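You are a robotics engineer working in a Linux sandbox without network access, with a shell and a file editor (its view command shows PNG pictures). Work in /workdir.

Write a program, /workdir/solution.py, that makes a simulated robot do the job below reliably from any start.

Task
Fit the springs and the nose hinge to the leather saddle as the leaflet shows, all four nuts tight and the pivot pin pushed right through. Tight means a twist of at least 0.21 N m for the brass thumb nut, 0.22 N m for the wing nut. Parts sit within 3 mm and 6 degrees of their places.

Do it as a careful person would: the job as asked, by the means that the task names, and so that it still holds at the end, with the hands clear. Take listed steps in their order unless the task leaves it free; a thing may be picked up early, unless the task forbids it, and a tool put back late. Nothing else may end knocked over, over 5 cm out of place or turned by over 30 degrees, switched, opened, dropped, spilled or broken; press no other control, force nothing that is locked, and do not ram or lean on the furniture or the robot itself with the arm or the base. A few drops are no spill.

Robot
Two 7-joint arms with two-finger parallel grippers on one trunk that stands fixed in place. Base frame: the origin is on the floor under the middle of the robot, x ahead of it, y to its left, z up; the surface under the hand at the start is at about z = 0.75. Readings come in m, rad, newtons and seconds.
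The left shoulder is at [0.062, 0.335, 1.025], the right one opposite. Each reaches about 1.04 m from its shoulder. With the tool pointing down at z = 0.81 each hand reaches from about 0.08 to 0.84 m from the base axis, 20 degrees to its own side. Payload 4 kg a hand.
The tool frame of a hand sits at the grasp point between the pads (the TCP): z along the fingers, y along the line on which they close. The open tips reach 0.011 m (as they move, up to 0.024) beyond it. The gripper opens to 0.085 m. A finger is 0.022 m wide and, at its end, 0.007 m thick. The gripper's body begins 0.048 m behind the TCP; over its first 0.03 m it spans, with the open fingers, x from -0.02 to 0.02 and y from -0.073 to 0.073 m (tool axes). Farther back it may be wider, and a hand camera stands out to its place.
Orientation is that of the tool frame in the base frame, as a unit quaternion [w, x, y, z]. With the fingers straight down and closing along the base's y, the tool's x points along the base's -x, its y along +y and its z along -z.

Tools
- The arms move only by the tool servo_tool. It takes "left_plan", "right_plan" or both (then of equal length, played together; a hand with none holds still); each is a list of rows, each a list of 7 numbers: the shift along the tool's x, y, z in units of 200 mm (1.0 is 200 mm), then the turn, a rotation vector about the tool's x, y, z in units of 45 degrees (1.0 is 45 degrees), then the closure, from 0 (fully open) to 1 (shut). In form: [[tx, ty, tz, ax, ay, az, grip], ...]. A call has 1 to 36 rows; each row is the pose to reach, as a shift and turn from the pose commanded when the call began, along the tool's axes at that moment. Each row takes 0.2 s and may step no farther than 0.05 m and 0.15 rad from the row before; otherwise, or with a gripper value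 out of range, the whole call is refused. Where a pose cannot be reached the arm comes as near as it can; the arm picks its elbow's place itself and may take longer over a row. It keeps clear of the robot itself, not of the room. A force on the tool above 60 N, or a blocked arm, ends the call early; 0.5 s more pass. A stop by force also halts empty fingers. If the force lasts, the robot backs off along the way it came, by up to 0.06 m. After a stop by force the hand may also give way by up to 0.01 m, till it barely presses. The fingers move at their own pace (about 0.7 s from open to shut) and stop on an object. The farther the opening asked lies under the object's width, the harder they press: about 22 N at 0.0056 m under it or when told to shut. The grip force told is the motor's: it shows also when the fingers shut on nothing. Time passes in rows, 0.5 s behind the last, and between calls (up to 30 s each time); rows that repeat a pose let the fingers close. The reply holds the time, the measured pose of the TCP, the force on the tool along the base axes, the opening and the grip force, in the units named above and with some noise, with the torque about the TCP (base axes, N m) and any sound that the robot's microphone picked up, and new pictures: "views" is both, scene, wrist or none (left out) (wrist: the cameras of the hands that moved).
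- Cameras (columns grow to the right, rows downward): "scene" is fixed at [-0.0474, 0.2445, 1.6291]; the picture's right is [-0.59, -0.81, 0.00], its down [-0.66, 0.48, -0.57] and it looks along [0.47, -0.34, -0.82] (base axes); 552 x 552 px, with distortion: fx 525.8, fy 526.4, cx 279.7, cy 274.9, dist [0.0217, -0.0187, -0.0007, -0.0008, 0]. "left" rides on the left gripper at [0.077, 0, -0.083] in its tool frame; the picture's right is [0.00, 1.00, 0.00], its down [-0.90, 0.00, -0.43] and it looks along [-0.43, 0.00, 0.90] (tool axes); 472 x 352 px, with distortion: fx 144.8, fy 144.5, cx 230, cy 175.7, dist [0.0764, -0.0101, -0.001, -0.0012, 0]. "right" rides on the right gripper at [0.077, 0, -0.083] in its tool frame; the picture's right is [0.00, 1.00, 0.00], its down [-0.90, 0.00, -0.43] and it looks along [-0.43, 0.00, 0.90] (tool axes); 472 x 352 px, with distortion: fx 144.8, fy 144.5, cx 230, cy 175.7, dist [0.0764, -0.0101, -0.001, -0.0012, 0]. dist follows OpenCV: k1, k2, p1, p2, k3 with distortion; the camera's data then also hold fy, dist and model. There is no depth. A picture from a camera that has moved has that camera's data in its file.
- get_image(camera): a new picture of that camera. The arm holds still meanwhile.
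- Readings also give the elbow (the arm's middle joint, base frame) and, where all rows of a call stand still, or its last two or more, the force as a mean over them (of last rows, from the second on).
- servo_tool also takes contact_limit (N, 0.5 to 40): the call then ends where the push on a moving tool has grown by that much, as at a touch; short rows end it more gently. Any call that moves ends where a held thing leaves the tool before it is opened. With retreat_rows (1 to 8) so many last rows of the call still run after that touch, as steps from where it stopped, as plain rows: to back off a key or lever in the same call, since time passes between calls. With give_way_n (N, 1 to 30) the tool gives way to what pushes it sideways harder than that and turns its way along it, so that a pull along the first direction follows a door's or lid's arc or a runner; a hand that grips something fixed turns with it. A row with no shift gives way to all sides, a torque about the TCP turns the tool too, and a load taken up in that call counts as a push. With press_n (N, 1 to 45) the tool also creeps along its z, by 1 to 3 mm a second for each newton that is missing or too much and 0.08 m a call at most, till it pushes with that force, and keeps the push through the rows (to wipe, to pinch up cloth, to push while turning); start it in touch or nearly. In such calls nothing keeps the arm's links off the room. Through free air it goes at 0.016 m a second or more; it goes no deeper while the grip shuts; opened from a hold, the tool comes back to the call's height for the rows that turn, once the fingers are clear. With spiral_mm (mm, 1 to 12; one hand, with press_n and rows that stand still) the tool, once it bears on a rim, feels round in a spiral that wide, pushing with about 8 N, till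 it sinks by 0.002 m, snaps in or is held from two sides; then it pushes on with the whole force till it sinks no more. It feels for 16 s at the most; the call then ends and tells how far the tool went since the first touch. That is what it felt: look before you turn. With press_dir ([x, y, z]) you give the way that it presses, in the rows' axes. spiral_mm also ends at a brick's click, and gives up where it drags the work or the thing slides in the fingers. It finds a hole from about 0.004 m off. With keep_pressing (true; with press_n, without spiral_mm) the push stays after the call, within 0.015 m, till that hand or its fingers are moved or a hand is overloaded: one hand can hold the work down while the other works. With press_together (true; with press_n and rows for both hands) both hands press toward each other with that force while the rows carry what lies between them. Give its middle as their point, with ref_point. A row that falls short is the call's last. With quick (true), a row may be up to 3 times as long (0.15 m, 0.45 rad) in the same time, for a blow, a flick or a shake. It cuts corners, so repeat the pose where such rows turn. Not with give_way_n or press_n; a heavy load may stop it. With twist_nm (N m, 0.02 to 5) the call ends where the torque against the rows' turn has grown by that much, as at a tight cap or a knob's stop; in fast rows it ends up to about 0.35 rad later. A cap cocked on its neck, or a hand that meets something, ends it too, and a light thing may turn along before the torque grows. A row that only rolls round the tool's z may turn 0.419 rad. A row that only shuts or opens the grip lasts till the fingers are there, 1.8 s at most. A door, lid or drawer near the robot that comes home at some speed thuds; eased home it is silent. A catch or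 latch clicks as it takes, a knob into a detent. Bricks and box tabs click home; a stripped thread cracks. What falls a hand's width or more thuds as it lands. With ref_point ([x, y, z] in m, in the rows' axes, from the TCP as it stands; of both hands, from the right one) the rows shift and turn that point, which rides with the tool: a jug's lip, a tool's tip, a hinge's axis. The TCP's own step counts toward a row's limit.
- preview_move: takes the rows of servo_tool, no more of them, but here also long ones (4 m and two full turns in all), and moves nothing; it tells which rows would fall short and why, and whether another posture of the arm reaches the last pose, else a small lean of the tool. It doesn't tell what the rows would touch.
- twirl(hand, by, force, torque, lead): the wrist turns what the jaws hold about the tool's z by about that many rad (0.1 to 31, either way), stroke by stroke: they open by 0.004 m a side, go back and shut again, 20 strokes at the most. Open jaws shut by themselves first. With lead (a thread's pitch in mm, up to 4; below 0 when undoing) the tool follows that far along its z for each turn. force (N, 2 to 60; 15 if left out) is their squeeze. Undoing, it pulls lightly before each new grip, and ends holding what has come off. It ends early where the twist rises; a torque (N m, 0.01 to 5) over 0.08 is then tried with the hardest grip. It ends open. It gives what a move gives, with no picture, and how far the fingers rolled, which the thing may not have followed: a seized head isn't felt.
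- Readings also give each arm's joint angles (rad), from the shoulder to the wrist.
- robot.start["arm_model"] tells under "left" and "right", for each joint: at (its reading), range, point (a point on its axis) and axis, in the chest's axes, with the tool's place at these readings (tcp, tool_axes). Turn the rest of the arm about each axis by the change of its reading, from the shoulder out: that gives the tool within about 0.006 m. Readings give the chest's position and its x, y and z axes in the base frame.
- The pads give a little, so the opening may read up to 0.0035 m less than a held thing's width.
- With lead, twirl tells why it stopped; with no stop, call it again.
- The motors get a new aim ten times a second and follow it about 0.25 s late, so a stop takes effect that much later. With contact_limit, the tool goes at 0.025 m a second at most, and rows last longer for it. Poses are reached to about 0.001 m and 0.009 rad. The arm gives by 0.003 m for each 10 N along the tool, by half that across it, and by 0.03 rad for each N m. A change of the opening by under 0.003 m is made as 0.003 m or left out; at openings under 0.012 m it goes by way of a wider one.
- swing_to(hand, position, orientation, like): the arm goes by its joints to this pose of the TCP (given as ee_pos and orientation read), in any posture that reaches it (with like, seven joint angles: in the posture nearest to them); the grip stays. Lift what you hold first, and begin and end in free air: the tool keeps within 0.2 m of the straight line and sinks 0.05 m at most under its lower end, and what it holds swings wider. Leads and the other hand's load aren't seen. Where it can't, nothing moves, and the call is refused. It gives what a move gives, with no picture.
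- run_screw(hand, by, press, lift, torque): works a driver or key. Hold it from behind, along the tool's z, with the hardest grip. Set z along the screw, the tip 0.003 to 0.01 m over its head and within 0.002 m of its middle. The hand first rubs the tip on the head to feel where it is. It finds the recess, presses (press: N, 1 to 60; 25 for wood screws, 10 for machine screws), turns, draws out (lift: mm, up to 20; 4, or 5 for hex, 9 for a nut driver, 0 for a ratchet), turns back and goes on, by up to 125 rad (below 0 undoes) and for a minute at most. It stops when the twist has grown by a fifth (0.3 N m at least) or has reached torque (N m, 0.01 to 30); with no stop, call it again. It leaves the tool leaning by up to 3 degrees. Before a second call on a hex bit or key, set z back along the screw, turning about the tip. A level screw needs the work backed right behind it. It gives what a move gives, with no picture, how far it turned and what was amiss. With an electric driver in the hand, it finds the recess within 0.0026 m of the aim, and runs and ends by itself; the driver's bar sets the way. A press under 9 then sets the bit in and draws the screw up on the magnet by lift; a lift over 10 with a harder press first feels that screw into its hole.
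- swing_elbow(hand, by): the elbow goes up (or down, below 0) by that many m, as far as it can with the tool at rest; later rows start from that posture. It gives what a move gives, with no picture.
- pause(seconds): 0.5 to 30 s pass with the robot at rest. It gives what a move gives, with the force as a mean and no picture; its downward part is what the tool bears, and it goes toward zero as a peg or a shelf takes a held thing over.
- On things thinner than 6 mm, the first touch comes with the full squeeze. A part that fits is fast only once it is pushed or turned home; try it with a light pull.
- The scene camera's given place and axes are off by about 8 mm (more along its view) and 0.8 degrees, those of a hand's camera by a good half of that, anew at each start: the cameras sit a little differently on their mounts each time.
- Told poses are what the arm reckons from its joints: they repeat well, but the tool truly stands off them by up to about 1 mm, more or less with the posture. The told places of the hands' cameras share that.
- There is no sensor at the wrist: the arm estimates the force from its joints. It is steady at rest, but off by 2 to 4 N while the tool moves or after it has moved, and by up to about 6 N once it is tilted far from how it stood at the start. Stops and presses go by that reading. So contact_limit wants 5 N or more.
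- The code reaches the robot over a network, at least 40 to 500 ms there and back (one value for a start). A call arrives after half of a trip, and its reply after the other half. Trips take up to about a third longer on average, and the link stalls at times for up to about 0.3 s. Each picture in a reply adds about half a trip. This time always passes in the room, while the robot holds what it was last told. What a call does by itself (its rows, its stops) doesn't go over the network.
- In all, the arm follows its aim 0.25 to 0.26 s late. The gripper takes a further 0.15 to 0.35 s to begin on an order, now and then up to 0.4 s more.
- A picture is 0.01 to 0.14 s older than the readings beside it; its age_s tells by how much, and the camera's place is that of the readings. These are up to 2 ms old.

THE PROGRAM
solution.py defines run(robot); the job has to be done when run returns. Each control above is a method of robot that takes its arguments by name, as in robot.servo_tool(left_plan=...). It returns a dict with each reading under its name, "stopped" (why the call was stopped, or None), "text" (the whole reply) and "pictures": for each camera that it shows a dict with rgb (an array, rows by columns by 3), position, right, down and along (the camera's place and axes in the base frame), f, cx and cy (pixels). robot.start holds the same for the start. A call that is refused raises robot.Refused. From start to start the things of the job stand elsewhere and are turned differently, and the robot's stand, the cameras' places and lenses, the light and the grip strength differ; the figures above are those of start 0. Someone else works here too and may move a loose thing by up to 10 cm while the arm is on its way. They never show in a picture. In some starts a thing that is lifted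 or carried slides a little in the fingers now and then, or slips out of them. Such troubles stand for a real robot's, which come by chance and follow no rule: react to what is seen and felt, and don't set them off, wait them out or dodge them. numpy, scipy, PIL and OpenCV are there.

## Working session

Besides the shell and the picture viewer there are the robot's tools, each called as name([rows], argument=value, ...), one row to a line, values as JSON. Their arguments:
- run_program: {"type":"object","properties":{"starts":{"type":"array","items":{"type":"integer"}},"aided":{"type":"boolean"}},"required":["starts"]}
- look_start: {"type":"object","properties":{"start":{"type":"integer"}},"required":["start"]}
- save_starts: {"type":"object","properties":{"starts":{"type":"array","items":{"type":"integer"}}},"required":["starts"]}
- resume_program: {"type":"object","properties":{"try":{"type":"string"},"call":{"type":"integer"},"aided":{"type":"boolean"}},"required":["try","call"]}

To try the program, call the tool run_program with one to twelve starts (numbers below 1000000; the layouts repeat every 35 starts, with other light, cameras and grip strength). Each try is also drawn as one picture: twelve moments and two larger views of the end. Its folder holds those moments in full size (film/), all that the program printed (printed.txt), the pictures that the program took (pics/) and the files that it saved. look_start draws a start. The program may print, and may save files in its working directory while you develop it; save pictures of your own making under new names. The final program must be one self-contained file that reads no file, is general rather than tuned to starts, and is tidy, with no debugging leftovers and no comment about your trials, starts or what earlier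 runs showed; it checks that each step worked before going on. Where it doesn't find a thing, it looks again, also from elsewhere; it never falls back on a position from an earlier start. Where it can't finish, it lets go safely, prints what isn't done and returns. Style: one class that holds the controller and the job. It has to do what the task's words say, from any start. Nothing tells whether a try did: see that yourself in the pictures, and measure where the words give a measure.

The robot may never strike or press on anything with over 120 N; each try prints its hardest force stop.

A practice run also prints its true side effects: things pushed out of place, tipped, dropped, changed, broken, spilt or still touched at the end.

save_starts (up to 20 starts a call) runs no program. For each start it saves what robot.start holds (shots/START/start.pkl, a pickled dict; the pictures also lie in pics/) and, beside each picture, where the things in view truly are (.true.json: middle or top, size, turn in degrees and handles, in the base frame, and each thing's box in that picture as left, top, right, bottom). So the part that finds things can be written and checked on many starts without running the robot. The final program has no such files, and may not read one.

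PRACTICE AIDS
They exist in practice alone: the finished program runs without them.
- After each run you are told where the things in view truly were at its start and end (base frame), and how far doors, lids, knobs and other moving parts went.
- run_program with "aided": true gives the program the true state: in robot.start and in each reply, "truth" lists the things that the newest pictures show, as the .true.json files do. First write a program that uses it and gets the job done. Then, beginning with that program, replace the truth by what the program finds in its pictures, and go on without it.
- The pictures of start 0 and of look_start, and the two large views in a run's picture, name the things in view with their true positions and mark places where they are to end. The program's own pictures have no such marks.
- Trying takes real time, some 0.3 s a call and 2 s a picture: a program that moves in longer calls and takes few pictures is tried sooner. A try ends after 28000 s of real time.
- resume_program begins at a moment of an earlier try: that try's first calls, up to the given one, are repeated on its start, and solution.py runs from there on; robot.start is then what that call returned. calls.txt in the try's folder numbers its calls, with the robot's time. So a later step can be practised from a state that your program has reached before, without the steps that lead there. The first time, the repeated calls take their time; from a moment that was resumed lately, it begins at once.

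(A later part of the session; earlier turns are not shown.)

View /workdir/v/a.png

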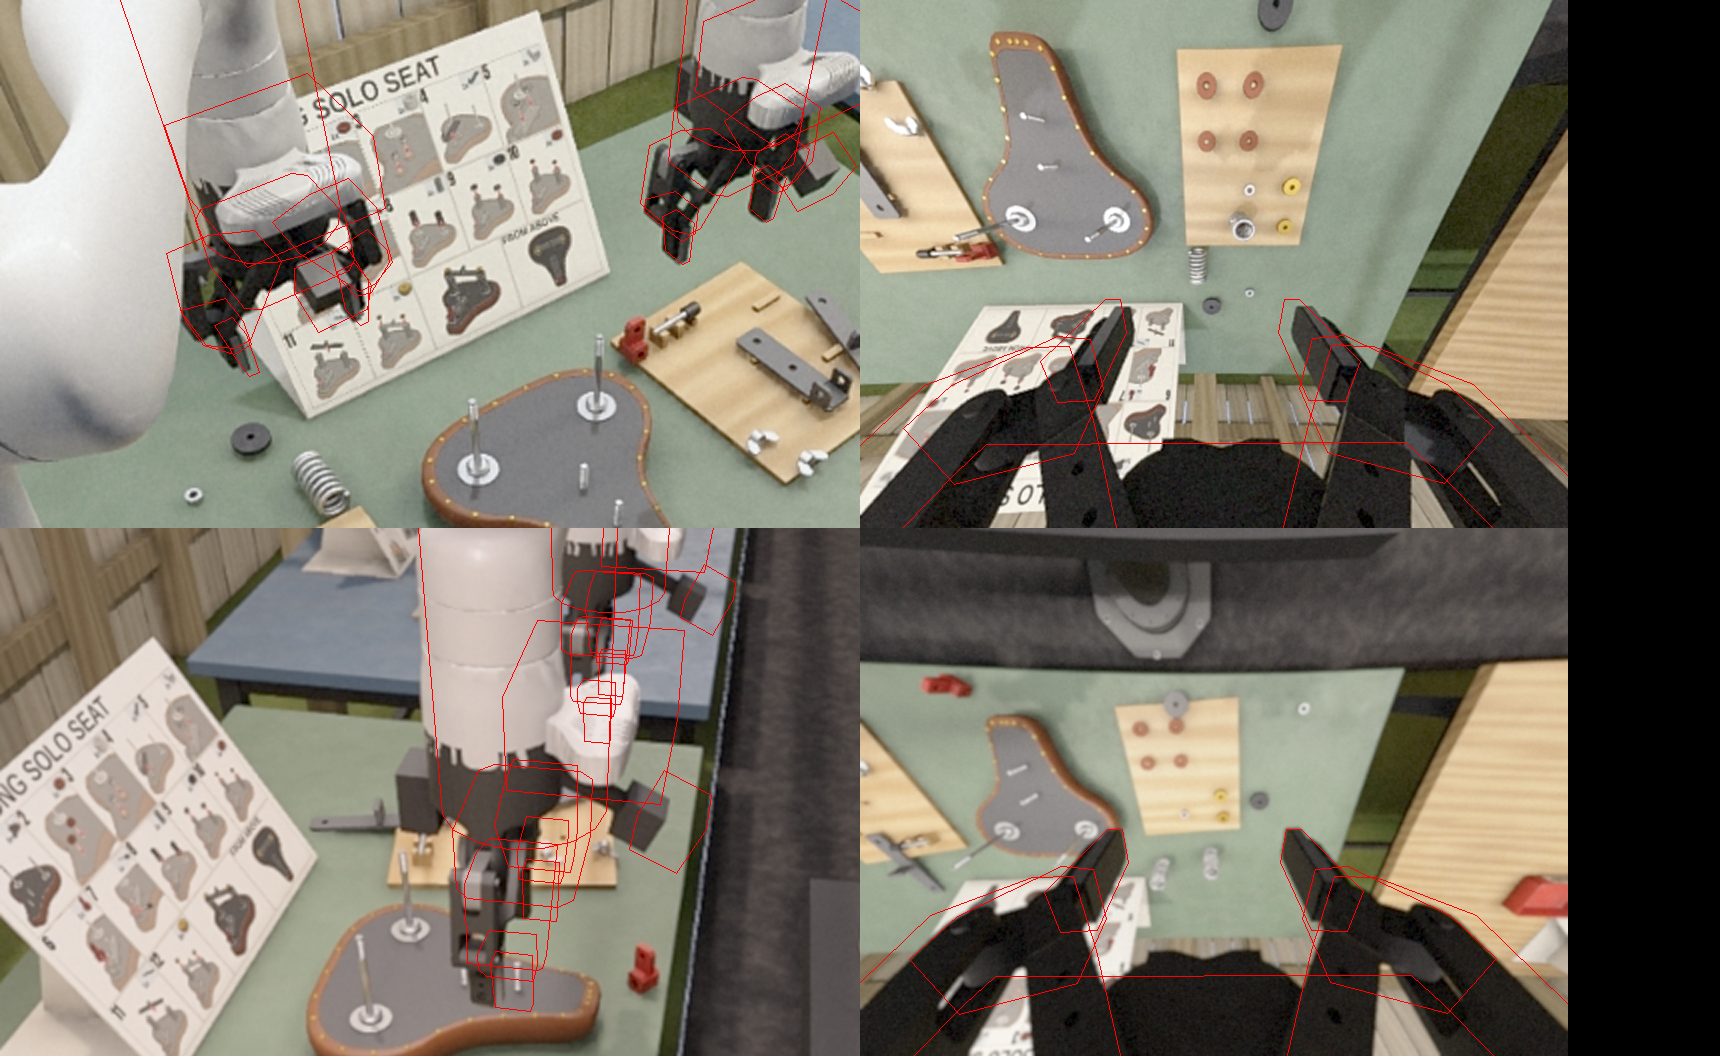

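```bash
cd /workdir && ls
```

```text
Ts.pkl
ba0.pkl
ba0.py
cam.py
dev.py
fit2.py
fit3.py
fit4.py
last.sh
lib0.py
lib1.py
mont.py
ortho.py
pics
riv.py
runs
shapefit.py
shots
show.sh
solution.py
src
start0
truth.py
v
```

```bash
cd /workdir && cat src/a_geom.py src/b_parts.py
```

```text
"""Fits the nose hinge and the springs to a leather saddle, in the order of its leaflet.

Parts are found by fitting solid models of them to the pictures of the hand cameras.
Poses are 4 x 4 matrices in metres; drawings of parts are in millimetres, angles in degrees.
"""
import functools
import itertools
from types import SimpleNamespace as Record

import cv2
import numpy as np
from scipy.optimize import least_squares
from scipy.spatial import ConvexHull, cKDTree
from scipy.spatial.transform import Rotation

MM = 1e-3
X, Y, Z = np.eye(3)


# ---------------------------------------------------------------- poses

def shift(*offset):
    pose = np.eye(4)
    pose[:3, 3] = np.ravel(offset)
    return pose


def turn(axis, degrees):
    pose = np.eye(4)
    pose[:3, :3] = cv2.Rodrigues(np.asarray(axis, float) * np.radians(degrees))[0]
    return pose


def nudge(step):
    """The pose of a small step: three shifts in mm and a rotation vector in degrees."""
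    return shift(np.asarray(step[:3]) * MM) @ turn(step[3:], 1)


def step_between(a, b):
    """The step for which a @ nudge(step) is b."""
    change = inverse(a) @ b
    return np.r_[change[:3, 3] / MM, Rotation.from_matrix(change[:3, :3]).as_rotvec(degrees=True)]


def inverse(pose):
    back = np.eye(4)
    back[:3, :3] = pose[:3, :3].T
    back[:3, 3] = -pose[:3, 3] @ pose[:3, :3]
    return back


def apply(pose, points):
    return np.asarray(points) @ pose[:3, :3].T + pose[:3, 3]


def unit(vectors):
    return vectors / np.maximum(np.linalg.norm(vectors, axis=-1, keepdims=True), 1e-12)


def heading(vector):
    return np.degrees(np.arctan2(vector[1], vector[0]))


def angle_between(a, b):
    return np.degrees(np.arccos(np.clip(a @ b, -1, 1)))


def wrap(degrees):
    return (degrees + 180) % 360 - 180


# ---------------------------------------------------------------- solid models

def prism(outline, low, high, axis=2):
    """Corners of a convex outline drawn out along an axis."""
    return np.vstack([np.insert(np.array(outline, float), axis, level, axis=1) for level in (low, high)])


def rod(radius, low, high, axis=2, at=(0, 0)):
    angles = np.linspace(0, 2 * np.pi, 32, endpoint=False)
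    return prism(radius * np.c_[np.cos(angles), np.sin(angles)] + at, low, high, axis)


def plate(a0, a1, b0, b1, low_chamfer=0, high_chamfer=0):
    """Outline of a rectangle with chamfers at the corners of its sides b0 and b1."""
    c, d = low_chamfer, high_chamfer
    return [(a0, b0 + c), (a0 + c, b0), (a1 - c, b0), (a1, b0 + c),
            (a1, b1 - d), (a1 - d, b1), (a0 + d, b1), (a0, b1 - d)]


def solid(pieces, holes=(), spacing=2.0):
    """A body made of convex pieces; holes are (centre, outward normal, radius) of round openings."""
    hulls = [ConvexHull(np.unique(piece, axis=0)) for piece in pieces]
    planes = [np.unique(hull.equations.round(6), axis=0) for hull in hulls]
    samples = []
    for hull in hulls:
        others = [faces for faces, other in zip(planes, hulls) if other is not hull]
        for i, neighbours in enumerate(hull.neighbors):
            for k, j in enumerate(neighbours):
                near, far = hull.equations[i, :3], hull.equations[j, :3]
                if j < i or near @ far > 0.9999:
                    continue
                a, b = hull.points[np.delete(hull.simplices[i], k)]
                count = max(1, round(np.linalg.norm(b - a) / spacing))
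                for point in a + np.outer((np.arange(count) + 0.5) / count, b - a):
                    if all((faces[:, :3] @ point + faces[:, 3]).max() > 0.05 for faces in others):
                        samples.append((point, (b - a) / count, near, far))
    outer = len(samples)
    for centre, normal, radius in holes:
        side = np.roll(normal, 1)
        for degrees in range(0, 360, 18):
            spoke = apply(turn(normal, degrees), side)
            samples.append((centre + radius * spoke, np.cross(normal, spoke) * radius * np.pi / 10, normal, normal))
    points, runs, near, far = np.array(samples, float).transpose(1, 0, 2)
    rim = np.arange(len(points)) >= outer
    return Record(pieces=[hull.points[hull.vertices] * MM for hull in hulls],
                  planes=[faces * [1, 1, 1, MM] for faces in planes],
                  points=points * MM, runs=runs * MM, near=near, far=far, rim=rim,
                  sharp=rim | ((near * far).sum(1) < 0.6))


def hidden_by(body, points, eye):
    """Which points (in the body's frame) the body hides from the eye."""
    rays = eye - points
    starts = points + 0.4 * MM * unit(rays)
    hidden = np.zeros(len(points), bool)
    for faces in body.planes:
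        height = starts @ faces[:, :3].T + faces[:, 3] + 0.03 * MM
        rate = rays @ faces[:, :3].T
        crossing = -height / np.where(rate == 0, 1e-12, rate)
        enters = np.where(rate < 0, crossing, 0).max(1)
        leaves = np.where(rate >= 0, crossing, 1).min(1)
        hidden |= np.maximum(enters, 0) < leaves
    return hidden


def visible_edges(body, eye):
    """Indices of the edge samples seen from the eye, and which of them lie on the outline."""
    rays = eye - body.points
    near, far = (rays * body.near).sum(1) > 0, (rays * body.far).sum(1) > 0
    index = np.flatnonzero((near != far) | (near & body.sharp))
    index = index[~hidden_by(body, body.points[index], eye)]
    return index, (near != far)[index]


# ---------------------------------------------------------------- cameras

def project(view, points):
    """Pixels of points in the base frame; those far outside the field of view land far outside the picture."""
    local = (np.asarray(points) - view.pose[:3, 3]) @ view.pose[:3, :3]
    depth = np.maximum(local[..., 2], 1e-4)
    x, y = np.clip(local[..., 0] / depth, -4, 4), np.clip(local[..., 1] / depth, -4, 4)
    r2 = np.minimum(x * x + y * y, 4.5)
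    k1, k2, p1, p2, k3 = view.distortion
    gain = 1 + r2 * (k1 + r2 * (k2 + r2 * k3))
    u = x * gain + 2 * p1 * x * y + p2 * (r2 + 2 * x * x)
    v = y * gain + 2 * p2 * x * y + p1 * (r2 + 2 * y * y)
    return np.stack([u, v], -1) * view.lens.diagonal()[:2] + view.lens[:2, 2]


def sight_lines(view, pixels):
    flat = cv2.undistortPointsIter(np.asarray(pixels, float).reshape(-1, 1, 2), view.lens, view.distortion,
                                   None, None, (cv2.TERM_CRITERIA_COUNT, 20, 0)).reshape(-1, 2)
    return unit(np.c_[flat, np.ones(len(flat))] @ view.pose[:3, :3].T)


def at_height(view, pixels, z):
    rays, eye = sight_lines(view, pixels), view.pose[:3, 3]
    return eye + rays * (z - eye[2]) / np.minimum(rays[:, 2:], -1e-3)


def in_picture(view, pixels, margin=3):
    return ((pixels > margin) & (pixels < np.array(view.rgb.shape[1::-1]) - 1 - margin)).all(-1)


def sample(image, pixels, method=cv2.INTER_LINEAR):
    """The image's values at a two-dimensional array of pixels."""
    return cv2.remap(image, pixels.astype(np.float32), None, method, borderMode=cv2.BORDER_REPLICATE)


# ---------------------------------------------------------------- the kit

def patch(low, high, first=0, last=0):
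    """Points (mm, across and up) at which a pad can bear on a part."""
    across, up = np.meshgrid(np.linspace(first, last, 1 + int(last - first) // 3), np.linspace(low, high, 12))
    return np.c_[across.ravel(), np.zeros(across.size), up.ravel()] * MM


def grip(width, bearing, floor, spins=range(0, 360, 15)):
    """A way to hold a part: spins are turns about its upright, floor is how low the pads may reach on it."""
    return Record(width=width * MM, bearing=bearing, floor=floor * MM, spins=spins)


def kind(name, colour, pieces, holes, grips, period=0, reversible=False, rests=()):
    """A sort of part, drawn as it is fitted, with its origin underneath.

    It looks the same after a turn by period about its upright (0: after any turn).
    Rests are the attitudes other than upright in which it can lie.
    """
    body = solid(pieces, holes)
    corners = np.vstack(body.pieces)
    return Record(name=name, colour=colour, body=body, grips=grips, period=period, reversible=reversible,
                  rests=[np.eye(4), *rests], corners=corners, middle=(corners.min(0) + corners.max(0)) / 2,
                  radius=np.linalg.norm(corners - (corners.min(0) + corners.max(0)) / 2, axis=1).max())


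def bore(radius, height, x=0):
    return [((x, 0, 0), -Z, radius), ((x, 0, height), Z, radius)]


ON_SIDE, ON_EDGE, ON_HEAD = turn(Y, 90), turn(X, 90), turn(Y, 180)
WING = np.array([(6, 1.7), (12, 2.8), (19, 11.3), (19, 17.6), (16.7, 21), (11.3, 20.5), (6, 9.5)])
EAR = plate(-66.3, -40.9, 0, 28, 0, 3)

WASHER = kind('leather washer', 'leather', [rod(14, 0, 6)], bore(4.7, 6),
              [grip(28.1, patch(0, 6), 0.8)], reversible=True)
SPACER = kind('spacer', 'steel', [rod(8.2, 0, 11)], bore(4.7, 11),
              [grip(16.5, patch(1, 11), 1)], reversible=True, rests=[ON_SIDE])
HINGE = kind('nose hinge', 'iron',
             [prism(plate(-70.2, 73.4, -18.7, 18.7, 4, 4), 0, 4), prism(EAR, 14.6, 18.6, 1), prism(EAR, -18.6, -14.6, 1),
              prism(plate(-70.2, -66.6, -14, 14), 1, 7), prism(plate(-41.2, -38, -14, 14), 1, 7)],
             bore(4.7, 4) + bore(4.7, 4, 55.6)
             + [((-53.6, side * y, 16.4), side * way * Y, 4.6) for side in (1, -1) for y, way in ((18.6, 1), (14.6, -1))],
             [grip(38, patch(0, 4, x - 9, x + 9), 0, (0, 180)) for x in (10, 35)], period=360,
             rests=[ON_EDGE, turn(X, -90), turn(Y, 168)])
WING_NUT = kind('wing nut', 'steel', [rod(8.3, 0, 10.2), prism(WING, -1.8, 1.8, 0), prism(WING * [-1, 1], -1.8, 1.8, 0)],
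                bore(4, 10.2), [grip(16.5, patch(2, 10), 2, (90, 270))], period=180, rests=[ON_SIDE])
BLOCK = kind('pivot block', 'red',
             [prism(plate(-11.85, 11.85, 0, 23.8, 3.8, 3.8), -13.1, 13.1, 0),
              prism(plate(-11.85, 11.85, 21, 53.8, 0, 4), -3.7, 3.7, 0)],
             [((side * x, 0, z), side * X, 4.6) for side in (1, -1) for x, z in ((13.1, 12), (3.7, 43))],
             [grip(23.9, patch(31, 50, -3, 3), 27, (0, 180)), grip(8, patch(31, 50, -9, 9), 27, (90, 270))],
             period=180, rests=[ON_SIDE, ON_EDGE, turn(Y, 107)])
PIN = kind('pivot pin', 'iron', [np.vstack([rod(3.9, 3, 49), rod(2.7, 0, 3)]), rod(8.3, 48, 67)], [],
           [grip(16.7, patch(49.5, 67), 49.5)], rests=[ON_SIDE])
SPRING = kind('spring', 'steel', [rod(18.3, 0, 68)], [],
              [grip(37.6, patch(42, 62), 25)], reversible=True, rests=[ON_SIDE])
CUP = kind('spring cup', 'iron', [rod(20.5, 7, 14), rod(11.5, 0, 8)], bore(4.7, 14),
           [grip(41.2, patch(7, 14), 2)], rests=[ON_HEAD])
BAR = kind('cross bar', 'iron',
           [prism(plate(-93.8, 93.8, -13.8, 13.8, 4, 4), 0, 5), prism(plate(-13.8, 13.8, 1, 31.5, 0, 3), -3.9, 3.9, 0)],
           bore(4.8, 5, -75) + bore(4.8, 5, 75) + [((side * 3.9, 0, 20.5), side * X, 4.4) for side in (1, -1)],
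           [grip(8, patch(10, 28, -9, 9), 7, (90, 270))], period=180, rests=[ON_EDGE, turn(Y, 163)])
THUMB_NUT = kind('thumb nut', 'brass', [rod(13.7, 5, 15), rod(8.5, 0, 6)], bore(4, 15),
                 [grip(27.7, patch(5, 15), 3)], rests=[ON_HEAD, ON_SIDE])

# The saddle's origin is on the table under the middle between its long studs; x runs from the nose to the rear.
PLATE_TOP = 46 * MM
RIVETS = np.insert(np.array([
    (-207.9, -20.0), (-197.0, -31.2), (-173.2, -36.6), (-144.1, -42.5), (-111.9, -51.1), (-82.8, -68.5),
    (-58.1, -96.5), (-31.2, -116.8), (0.5, -123.2), (28.2, -116.4), (49.5, -96.6), (62.5, -67.4), (66.5, -29.8),
    (67.1, 10.0), (65.5, 49.7), (57.1, 83.1), (39.7, 108.1), (15.0, 121.5), (-16.1, 121.9), (-45.4, 108.5),
    (-70.0, 81.1), (-96.8, 58.4), (-128.3, 46.3), (-159.0, 39.1), (-186.8, 34.6), (-204.0, 26.2)]), 2, 46.35, 1) * MM
NOSE_STUDS, NOSE_STUD_TOP = [(-78, 0), (-133.7, 0)], 77.2
LONG_STUDS, LONG_STUD_TOP = [(0, -75), (0, 75)], 147
CLEVIS_X = -187.8
PITCH = 1.25 * MM


def seat(part_kind, place, height, mouth, attitude=np.eye(4), twist=0):
    """Where a part belongs on the saddle; it goes in along its own downward direction over the length mouth."""
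    return Record(kind=part_kind, pose=shift(np.r_[place, height] * MM) @ attitude, length=mouth * MM, twist=twist)


def leaflet_steps():
    def on_nose(part_kind, height, **extra):
        return [seat(part_kind, stud, height, NOSE_STUD_TOP - height, **extra) for stud in NOSE_STUDS]

    def on_rear(part_kind, height, **extra):
        return [seat(part_kind, stud, height, LONG_STUD_TOP - height, **extra) for stud in LONG_STUDS]

    return [on_nose(WASHER, 46.5), on_nose(SPACER, 52.5), on_nose(HINGE, 63.5)[1:], on_nose(WING_NUT, 67.7, twist=0.22),
            [seat(BLOCK, (CLEVIS_X, 0), 67.5, 24, turn(Z, 90))], [seat(PIN, (CLEVIS_X, 29.3), 80, 48, turn(X, 90))],
            on_rear(SPRING, 49.3), on_rear(CUP, 111), on_rear(WASHER, 125),
            [seat(BAR, (0, 0), 131, LONG_STUD_TOP - 131, turn(Z, 90))], on_rear(THUMB_NUT, 136.1, twist=0.21)]
```

```bash
cd /workdir && cat src/d_arm.py dev.py lib1.py truth.py mont.py
```

```text
# ---------------------------------------------------------------- arms and hands

SIDES = {'left': 1, 'right': -1}
FULL_OPENING = 0.085
PAD_HALF_WIDTH, PAD_LENGTH = 0.011, 0.036


def tool_pose(position, yaw, tilt=0):
    """Fingers down, the camera toward yaw; a positive tilt lowers the camera's side."""
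    return shift(position) @ turn(Z, yaw) @ turn(Y, tilt) @ turn(X, 180)


def raised(pose, height):
    return shift(0, 0, height) @ pose


def tip_reach(opening):
    """How far the fingertips, which swing on links, stand beyond the TCP."""
    return np.sqrt(0.055 ** 2 - (opening / 2 - 0.006) ** 2) - 0.0306


@functools.cache
def hand_shape(narrow, wide):
    """The room that a hand and its wrist take while the opening (whole mm) goes from narrow to wide."""
    def finger(opening):
        y, z = opening / 2, tip_reach(opening * MM) / MM
        return [prism([(y, z), (y + 7.5, z), (y + 14, z - 37), (y, z - 37)], -11, 11, 0),
                prism([(y, z - 30), (y + 13, z - 28), (y + 31, z - 47), (y + 31, z - 58), (y, z - 52)], -14, 14, 0),
                prism([(y + 1, z - 39), (y + 14, z - 39), (y + 31, z - 51), (60 + y / 5, -60 - y * 0.7), (38, -90), (7, -80)],
                      -20, 20, 0)]

    links = [np.vstack(pair) for pair in zip(finger(narrow), finger(wide))]
    camera = apply(shift(77, 0, -83) @ turn(Y, -25), prism(plate(-15, 15, -18, 18), -32, 1))
    pieces = [link * [1, side, 1] for link in links for side in (1, -1)] + [
        prism(plate(-34, 34, -42, 42, 8, 8), -100, -62), camera, rod(47, -355, -100)[::2],
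        prism(plate(0, 80, -47, 47), -185, -135)]
    hulls = [ConvexHull(np.unique(piece, axis=0) * MM) for piece in pieces]
    corners = [hull.points[hull.vertices] for hull in hulls]
    return Record(pieces=corners, corners=np.vstack(corners),
                  planes=[np.unique(hull.equations.round(6), axis=0) for hull in hulls])


def hand_at(narrow, wide=None):
    return hand_shape(round(narrow / MM), round((wide or narrow) / MM))


def gap_to(shape, pose, points, enough=0.03):
    """The least distance, up to enough, from points to a shape of convex pieces at a pose."""
    local = apply(inverse(pose), points)
    corners = np.vstack(shape.pieces)
    local = local[((local > corners.min(0) - enough) & (local < corners.max(0) + enough)).all(1)]
    for piece, faces in zip(shape.pieces, shape.planes):
        near = local[((local > piece.min(0) - enough) & (local < piece.max(0) + enough)).all(1)]
        if len(near):
            enough = min(enough, (near @ faces[:, :3].T + faces[:, 3]).max(1).min())
    return enough


def arm_figures(start, side):
    """An arm as two links between a ball shoulder and a ball wrist, each of which turns about z, y and z."""
    model = start['arm_model'][side]
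    points = np.array(model['point'])
    shoulder = np.r_[points[0, :2], points[1, 2]]
    return Record(side=side, shoulder=shoulder + start['chest position'],
                  upper=np.linalg.norm(points[3] - shoulder), lower=np.linalg.norm(points[5] - points[3]),
                  hand=np.linalg.norm(model['tcp'] - points[5]), limits=np.degrees(model['range'])[:, 1],
                  signs=np.array([-SIDES[side], 1, SIDES[side], 1, SIDES[side], 1, SIDES[side]]))


def ball_angles(turns, branch):
    """The z-y-z angles of rotation matrices; branch gives the sign of the middle one."""
    return np.degrees(np.c_[np.arctan2(branch * turns[:, 1, 2], branch * turns[:, 0, 2]),
                            branch * np.arccos(np.clip(turns[:, 2, 2], -1, 1)),
                            np.arctan2(branch * turns[:, 2, 1], -branch * turns[:, 2, 0])])


def posture(arm, pose, roll_room=0):
    """Easy joint angles for a tool pose, leaving the last joint roll_room to turn on; None if out of reach."""
    span = pose[:3, 3] - arm.hand * pose[:3, 2] - arm.shoulder
    length = np.linalg.norm(span)
    if not 0.27 < length < arm.upper + arm.lower - 0.012:
        return None
    along = span / length
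    up = unit(Z - along * along[2])
    swivel = np.tile(np.arange(-20, 71, 15), 2)
    branch = np.repeat([1, -1], len(swivel) // 2)
    foot = (arm.upper ** 2 - arm.lower ** 2 + length ** 2) / (2 * length)
    outward = (np.outer(np.cos(np.radians(swivel)), up)
               - np.outer(np.sin(np.radians(swivel)), SIDES[arm.side] * np.cross(along, up)))
    elbow = along * foot + outward * np.sqrt(arm.upper ** 2 - foot ** 2)
    upper, lower = unit(elbow), unit(span - elbow)
    hinge = unit(np.cross(upper, lower))
    at_shoulder = np.stack([np.cross(hinge, upper), hinge, upper], 2)
    at_wrist = np.stack([np.cross(hinge, lower), hinge, lower], 1) @ pose[:3, :3] * [-1, -1, 1]
    joints = np.c_[ball_angles(at_shoulder, np.where(at_shoulder[:, 2, 0] < 0, 1, -1)),
                   np.full(len(swivel), angle_between(upper[0], lower[0])), ball_angles(at_wrist, branch)]
    allowed = (np.abs(joints) < arm.limits - 7).all(1) & (joints[:, 6] + roll_room < arm.limits[6] - 7)
    strain = (np.abs(swivel - 10) + 2 * np.maximum(0, 25 - np.abs(joints[:, 5]))
              + np.maximum(0, np.abs(joints[:, 4]) - 60))
    return joints[np.where(allowed, strain, np.inf).argmin()] if allowed.any() else None


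def tool_at(arm, joints):
    """The tool pose for joint angles."""
    pose = shift(arm.shoulder)
    for axis, angle, link in zip((Z, Y, Z, Y, Z, Y, Z), joints, (0, 0, arm.upper, arm.lower, 0, 0, arm.hand)):
        pose = pose @ turn(axis, angle) @ shift(0, 0, link)
    return pose @ turn(Z, 180)


def line(a, b, count):
    """Evenly spaced poses after a, up to b."""
    step = step_between(a, b)
    return [a @ nudge(step * (i + 1) / count) for i in range(count)]


import pickle,glob,sys,time,os
for f in sorted(glob.glob('/workdir/src/*.py')): exec(compile(open(f).read(),f,'exec'))
from mont import mont
np.set_printoptions(suppress=True,linewidth=200,precision=2)
def rawview(p):
    T=shift(p['position']); T[:3,:3]=Rotation.from_matrix(np.c_[p['right'],p['down'],p['along']]).as_matrix()
    return Record(pose=T,lens=np.array([[p['f'],0,p['cx']],[0,p['fy'],p['cy']],[0,0,1]]),distortion=np.array(p['dist'],float),rgb=p['rgb'])
def tcp(r,h):
    T=shift(r[h+'_ee_pos']); T[:3,:3]=Rotation.from_quat(r[h+'_orientation'],scalar_first=True).as_matrix(); return T
def start(i): return pickle.load(open(f'/workdir/shots/{i}/start.pkl','rb'))
import pickle
np.set_printoptions(suppress=True,linewidth=200,precision=2)
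FLIP=turn(X,180)
SIDE={'left':1,'right':-1}
def tool(p,yaw,tilt=0,roll=0): return shift(p)@turn(Z,yaw)@turn(Y,tilt)@turn(X,roll)@FLIP
def posture(hand,T):
    s=SIDE[hand]; S=np.array([0.06,0.33*s,1.025]); W=T[:3,3]-0.3095*T[:3,2]; d=np.linalg.norm(W-S); a,b=0.4208,0.3143
    if not 0.26<d<0.725: return None
    u=(W-S)/d; up=unit(Z-u*u[2]); al=(a*a-b*b+d*d)/(2*d); best=None
    for sw in range(-30,76,15):
        E=S+u*al+np.sqrt(a*a-al*al)*apply(turn(u,-s*sw),up); U,F=unit(E-S),unit(W-E); h=unit(np.cross(U,F))
        q123=Rotation.from_matrix(np.c_[np.cross(h,U),h,U]).as_euler('ZYZ',degrees=True)
        if abs(q123[2])>90: q123=np.array([wrap(q123[0]+180),-q123[1],wrap(q123[2]+180)])
        q567=Rotation.from_matrix(np.c_[np.cross(h,F),h,F].T@T[:3,:3]*[-1,-1,1]).as_euler('ZYZ',degrees=True)
        q=np.r_[q123,angle_between(U,F),q567]*[-s,1,s,1,s,1,s]
        if abs(q[5])>110 or abs(q[6])>165 or abs(q[4])>165: continue
        c=abs(sw-10)+3*max(0,30-q[5])
        if best is None or c<best[0]: best=c,q
    return None if best is None else best[1]
class B:
    def __init__(s,robot):
        s.r=robot; s.last=robot.start; s.w={h:0.085 for h in SIDE}; s.cmd={h:s.pose(h) for h in SIDE}; s.shots=[]
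    def pose(s,h):
        T=shift(s.last[h+'_ee_pos']); T[:3,:3]=Rotation.from_quat(s.last[h+'_orientation'],scalar_first=True).as_matrix(); return T
    def log(s,h,tag):
        r=s.last; extra=[l for l in r['text'].split('\n') if not l.startswith(('left_','right_','chest','clock','left joints','right joints'))]
        P=s.pose(h); e=step_between(s.cmd[h],P)
        if not getattr(s,"quiet",0) or r["stopped"]: print(f"{r['clock']} {tag} p",P[:3,3]*1e3,'e',e.round(1),'F',r[h+'_contact_force'],'M',r[h+'_moment'],'w',round(r[h+'_grip_width']*1e3,1),r[h+'_gripper_force'],[x[:220].replace('the force on the tool changed by as much as was asked; the commanded pose now lies on the row\'s line, as far along as the tool got','TOUCH') for x in extra] or '')
        for c,p in (r.get('pictures') or {}).items():
            if c in SIDE: s.shots.append(dict(p,hand=c,tag=tag,pose=s.pose(c),width=r[c+'_grip_width'],truth=r.get('truth'))); pickle.dump(s.shots,open('shots.pkl','wb'))
    def rows(s,h,T,mm=45,deg=8):
        st=step_between(s.cmd[h],T); n=min(34,int(max(1,np.ceil(np.linalg.norm(st[:3])/mm),np.ceil(np.linalg.norm(st[3:])/deg))))
        return [[float(v) for v in st*i/n/[200,200,200,45,45,45]]+[float(np.clip(1-s.w[h]/0.085,0,1))] for i in range(1,n+1)]
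    def go(s,h,T=None,w=None,tag='go',hold=0,mm=45,deg=8,views='none',**kw):
        if T is None: T=s.cmd[h]
        if w is not None: s.w[h]=w
        rows=s.rows(h,T,mm,deg); rows+=rows[-1:]*hold
        s.last=s.r.servo_tool(**{h+'_plan':rows},views=views,**kw); s.cmd[h]=T; s.log(h,tag)
        if s.last['stopped'] or 'press_n' in kw: s.cmd[h]=s.pose(h)
        return s.last
    def swing(s,h,T):
        q=posture(h,T); s.last=s.r.swing_to(hand=h,position=T[:3,3].tolist(),orientation=Rotation.from_matrix(T[:3,:3]).as_quat(scalar_first=True).tolist(),like=np.radians(q).tolist())
        s.cmd[h]=T; s.log(h,'swing'); print('   q',q.round(),np.degrees(s.last[h+'_joint angles']).round())
    def pic(s,h,tag):
        r=s.r.get_image(camera=h); s.last={**s.last,**r}; s.log(h,tag)
    def truth(s,name,near=None):
        l=[t for t in s.last.get('truth') or [] if name in t['name']]
        if near is not None and l: l=[min(l,key=lambda t:np.linalg.norm(np.array(t['centre'])-near))]
        print('   TRUTH',[(t['name'],t['centre'],t['yaw'],t['tilt']) for t in l]); return l
def ext(w): return (24.4-55+np.sqrt(55**2-((w*1e3-12)/2)**2))*MM
SADDLE=shift(0.5546,-0.1711,0.75)@turn(Z,-0.41)
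BIAS={'left':shift(0.0003,0.0013,0),'right':shift(-0.00015,-0.0002,0)}
def up(T,d): return shift(0,0,d)@T
def held(x,z,w,yaw=0,tilt=0):
    "tool pose in the part frame with the middle of the tips at (x,0,z) mm"
    return tool([x*MM,0,z*MM],yaw,tilt)@shift(0,0,-ext(w*MM))
def pick(b,h,P,G,w,swing=True,lift=0.09):
    T=P@G; b.quiet=True
    if swing: b.swing(h,up(T,0.12))
    else: b.go(h,up(T,0.09))
    b.go(h,up(T,0.03),w=(w+14)*MM,hold=1); b.go(h,T,mm=10,hold=1); b.quiet=False; b.go(h,w=0,tag='grip',views='wrist'); b.quiet=True; b.go(h,up(T,lift)); b.quiet=False
def peck(b,h,T,top,depth,need=0.003,way=-Z):
    "T seated pose; top: travel from first touch to seated"
    hexa=[(0,0)]+[(r*np.cos(a),r*np.sin(a)) for r,n in((1,6),(2,12)) for a in np.arange(n)*2*np.pi/n]
    u=unit(np.cross(way,X+.01*Z)); v=np.cross(way,u)
    for dx,dy in hexa:
        P=shift((u*dx+v*dy)*MM)@T; b.quiet=True
        b.go(h,shift(-way*(top+0.003))@P,hold=1); b.quiet=False
        b.go(h,shift(-way*(top-depth))@P,contact_limit=5,mm=1,tag=f'peck {dx:.1f} {dy:.1f}')
        got=top-(T[:3,3]-b.pose(h)[:3,3])@way; print('     depth',round(got*1e3,1))
        if got>need: return True
def release(b,h,w,lift=0.08):
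    b.quiet=True; b.go(h,w=(w+10)*MM); b.go(h,up(b.cmd[h],lift),views='wrist',tag='released'); b.quiet=False
def odd(r): return [l for l in r['text'].split('\n') if not l.startswith(('left_','right_','chest','clock','left joints','right joints'))]
def screw(b,h,N,z,yaw,stroke,wide,zmin):
    "N(z,yaw) tool pose; gripping at start"
    o=1-wide/85; n=int(np.ceil(stroke/23.5)); b.quiet=True
    for k in range(30):
        rows=[[0,0,stroke/288/200*i/n,0,0,stroke/45*i/n,1] for i in range(1,n+1)]
        r=b.last=b.r.servo_tool(**{h+'_plan':rows},twist_nm=0.35); now=heading(b.pose(h)[:3,0]); d=(yaw-now+10)%360-10; z-=d/288
        print(r['clock'],round(z,2),round(d),r[h+'_ee_pos'],r[h+'_grip_width'],r[h+'_contact_force'],odd(r))
        if r['stopped'] or z<zmin: break
        e=step_between(N(z,yaw-stroke),b.pose(h))[:3]
        rows=[[0,0,0,0,0,0,o]]+[[0,0,0,0,0,-stroke/45*i/n,o] for i in range(1,n+1)]+[[0,0,0,0,0,-stroke/45,1]]
        b.last=b.r.servo_tool(**{h+'_plan':rows},views='wrist' if k<1 else 'none')
    b.cmd[h]=b.pose(h); M=[]
    for k in range(14):
        b.go(h,b.cmd[h]@turn(Z,4),hold=2); M.append(b.last[h+'_moment'][2])
        if M[-1]>0.55: break
    b.go(h,w=wide*MM,hold=2,views='wrist'); print(M,b.last[h+'_moment'][2]); b.quiet=False
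import json,glob,collections
def things(s):
    out=[]
    for f in glob.glob(f'shots/{s}/pics/*.true.json'):
        for t in json.load(open(f))['things']:
            if not any(o['name']==t['name'] and o.get('centre')==t.get('centre') for o in out): out.append(t)
    return out
if __name__=='__main__':
    by=collections.defaultdict(list)
    for s in range(35):
        for t in things(s): by[t['name']].append((s,t))
    for n,l in by.items():
        print(n,len(l),set(tuple(t['size']) for s,t in l), set(k for s,t in l for k in t))
        print('  x',min(t['centre'][0] for s,t in l),max(t['centre'][0] for s,t in l),' y',min(t['centre'][1] for s,t in l),max(t['centre'][1] for s,t in l))
        c=collections.defaultdict(list)
        for s,t in l: c[(t['tilt'],t['centre'][2])].append(s)
        for k in sorted(c): print('    tilt,z',k,c[k] if len(c[k])<14 else len(c[k]))
import cv2,numpy as np
def mont(ims,n,path='v/a.png',rgb=True):
    h=max(i.shape[0] for i in ims); w=max(i.shape[1] for i in ims)
    ims=[cv2.copyMakeBorder(np.ascontiguousarray(i if i.ndim==3 else np.dstack([i]*3)),0,h-i.shape[0],0,w-i.shape[1],0) for i in ims]
    while len(ims)%n: ims.append(ims[0]*0)
    m=np.vstack([np.hstack(ims[i:i+n]) for i in range(0,len(ims),n)])
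    cv2.imwrite(path,m[:,:,::-1] if rgb else m)
```

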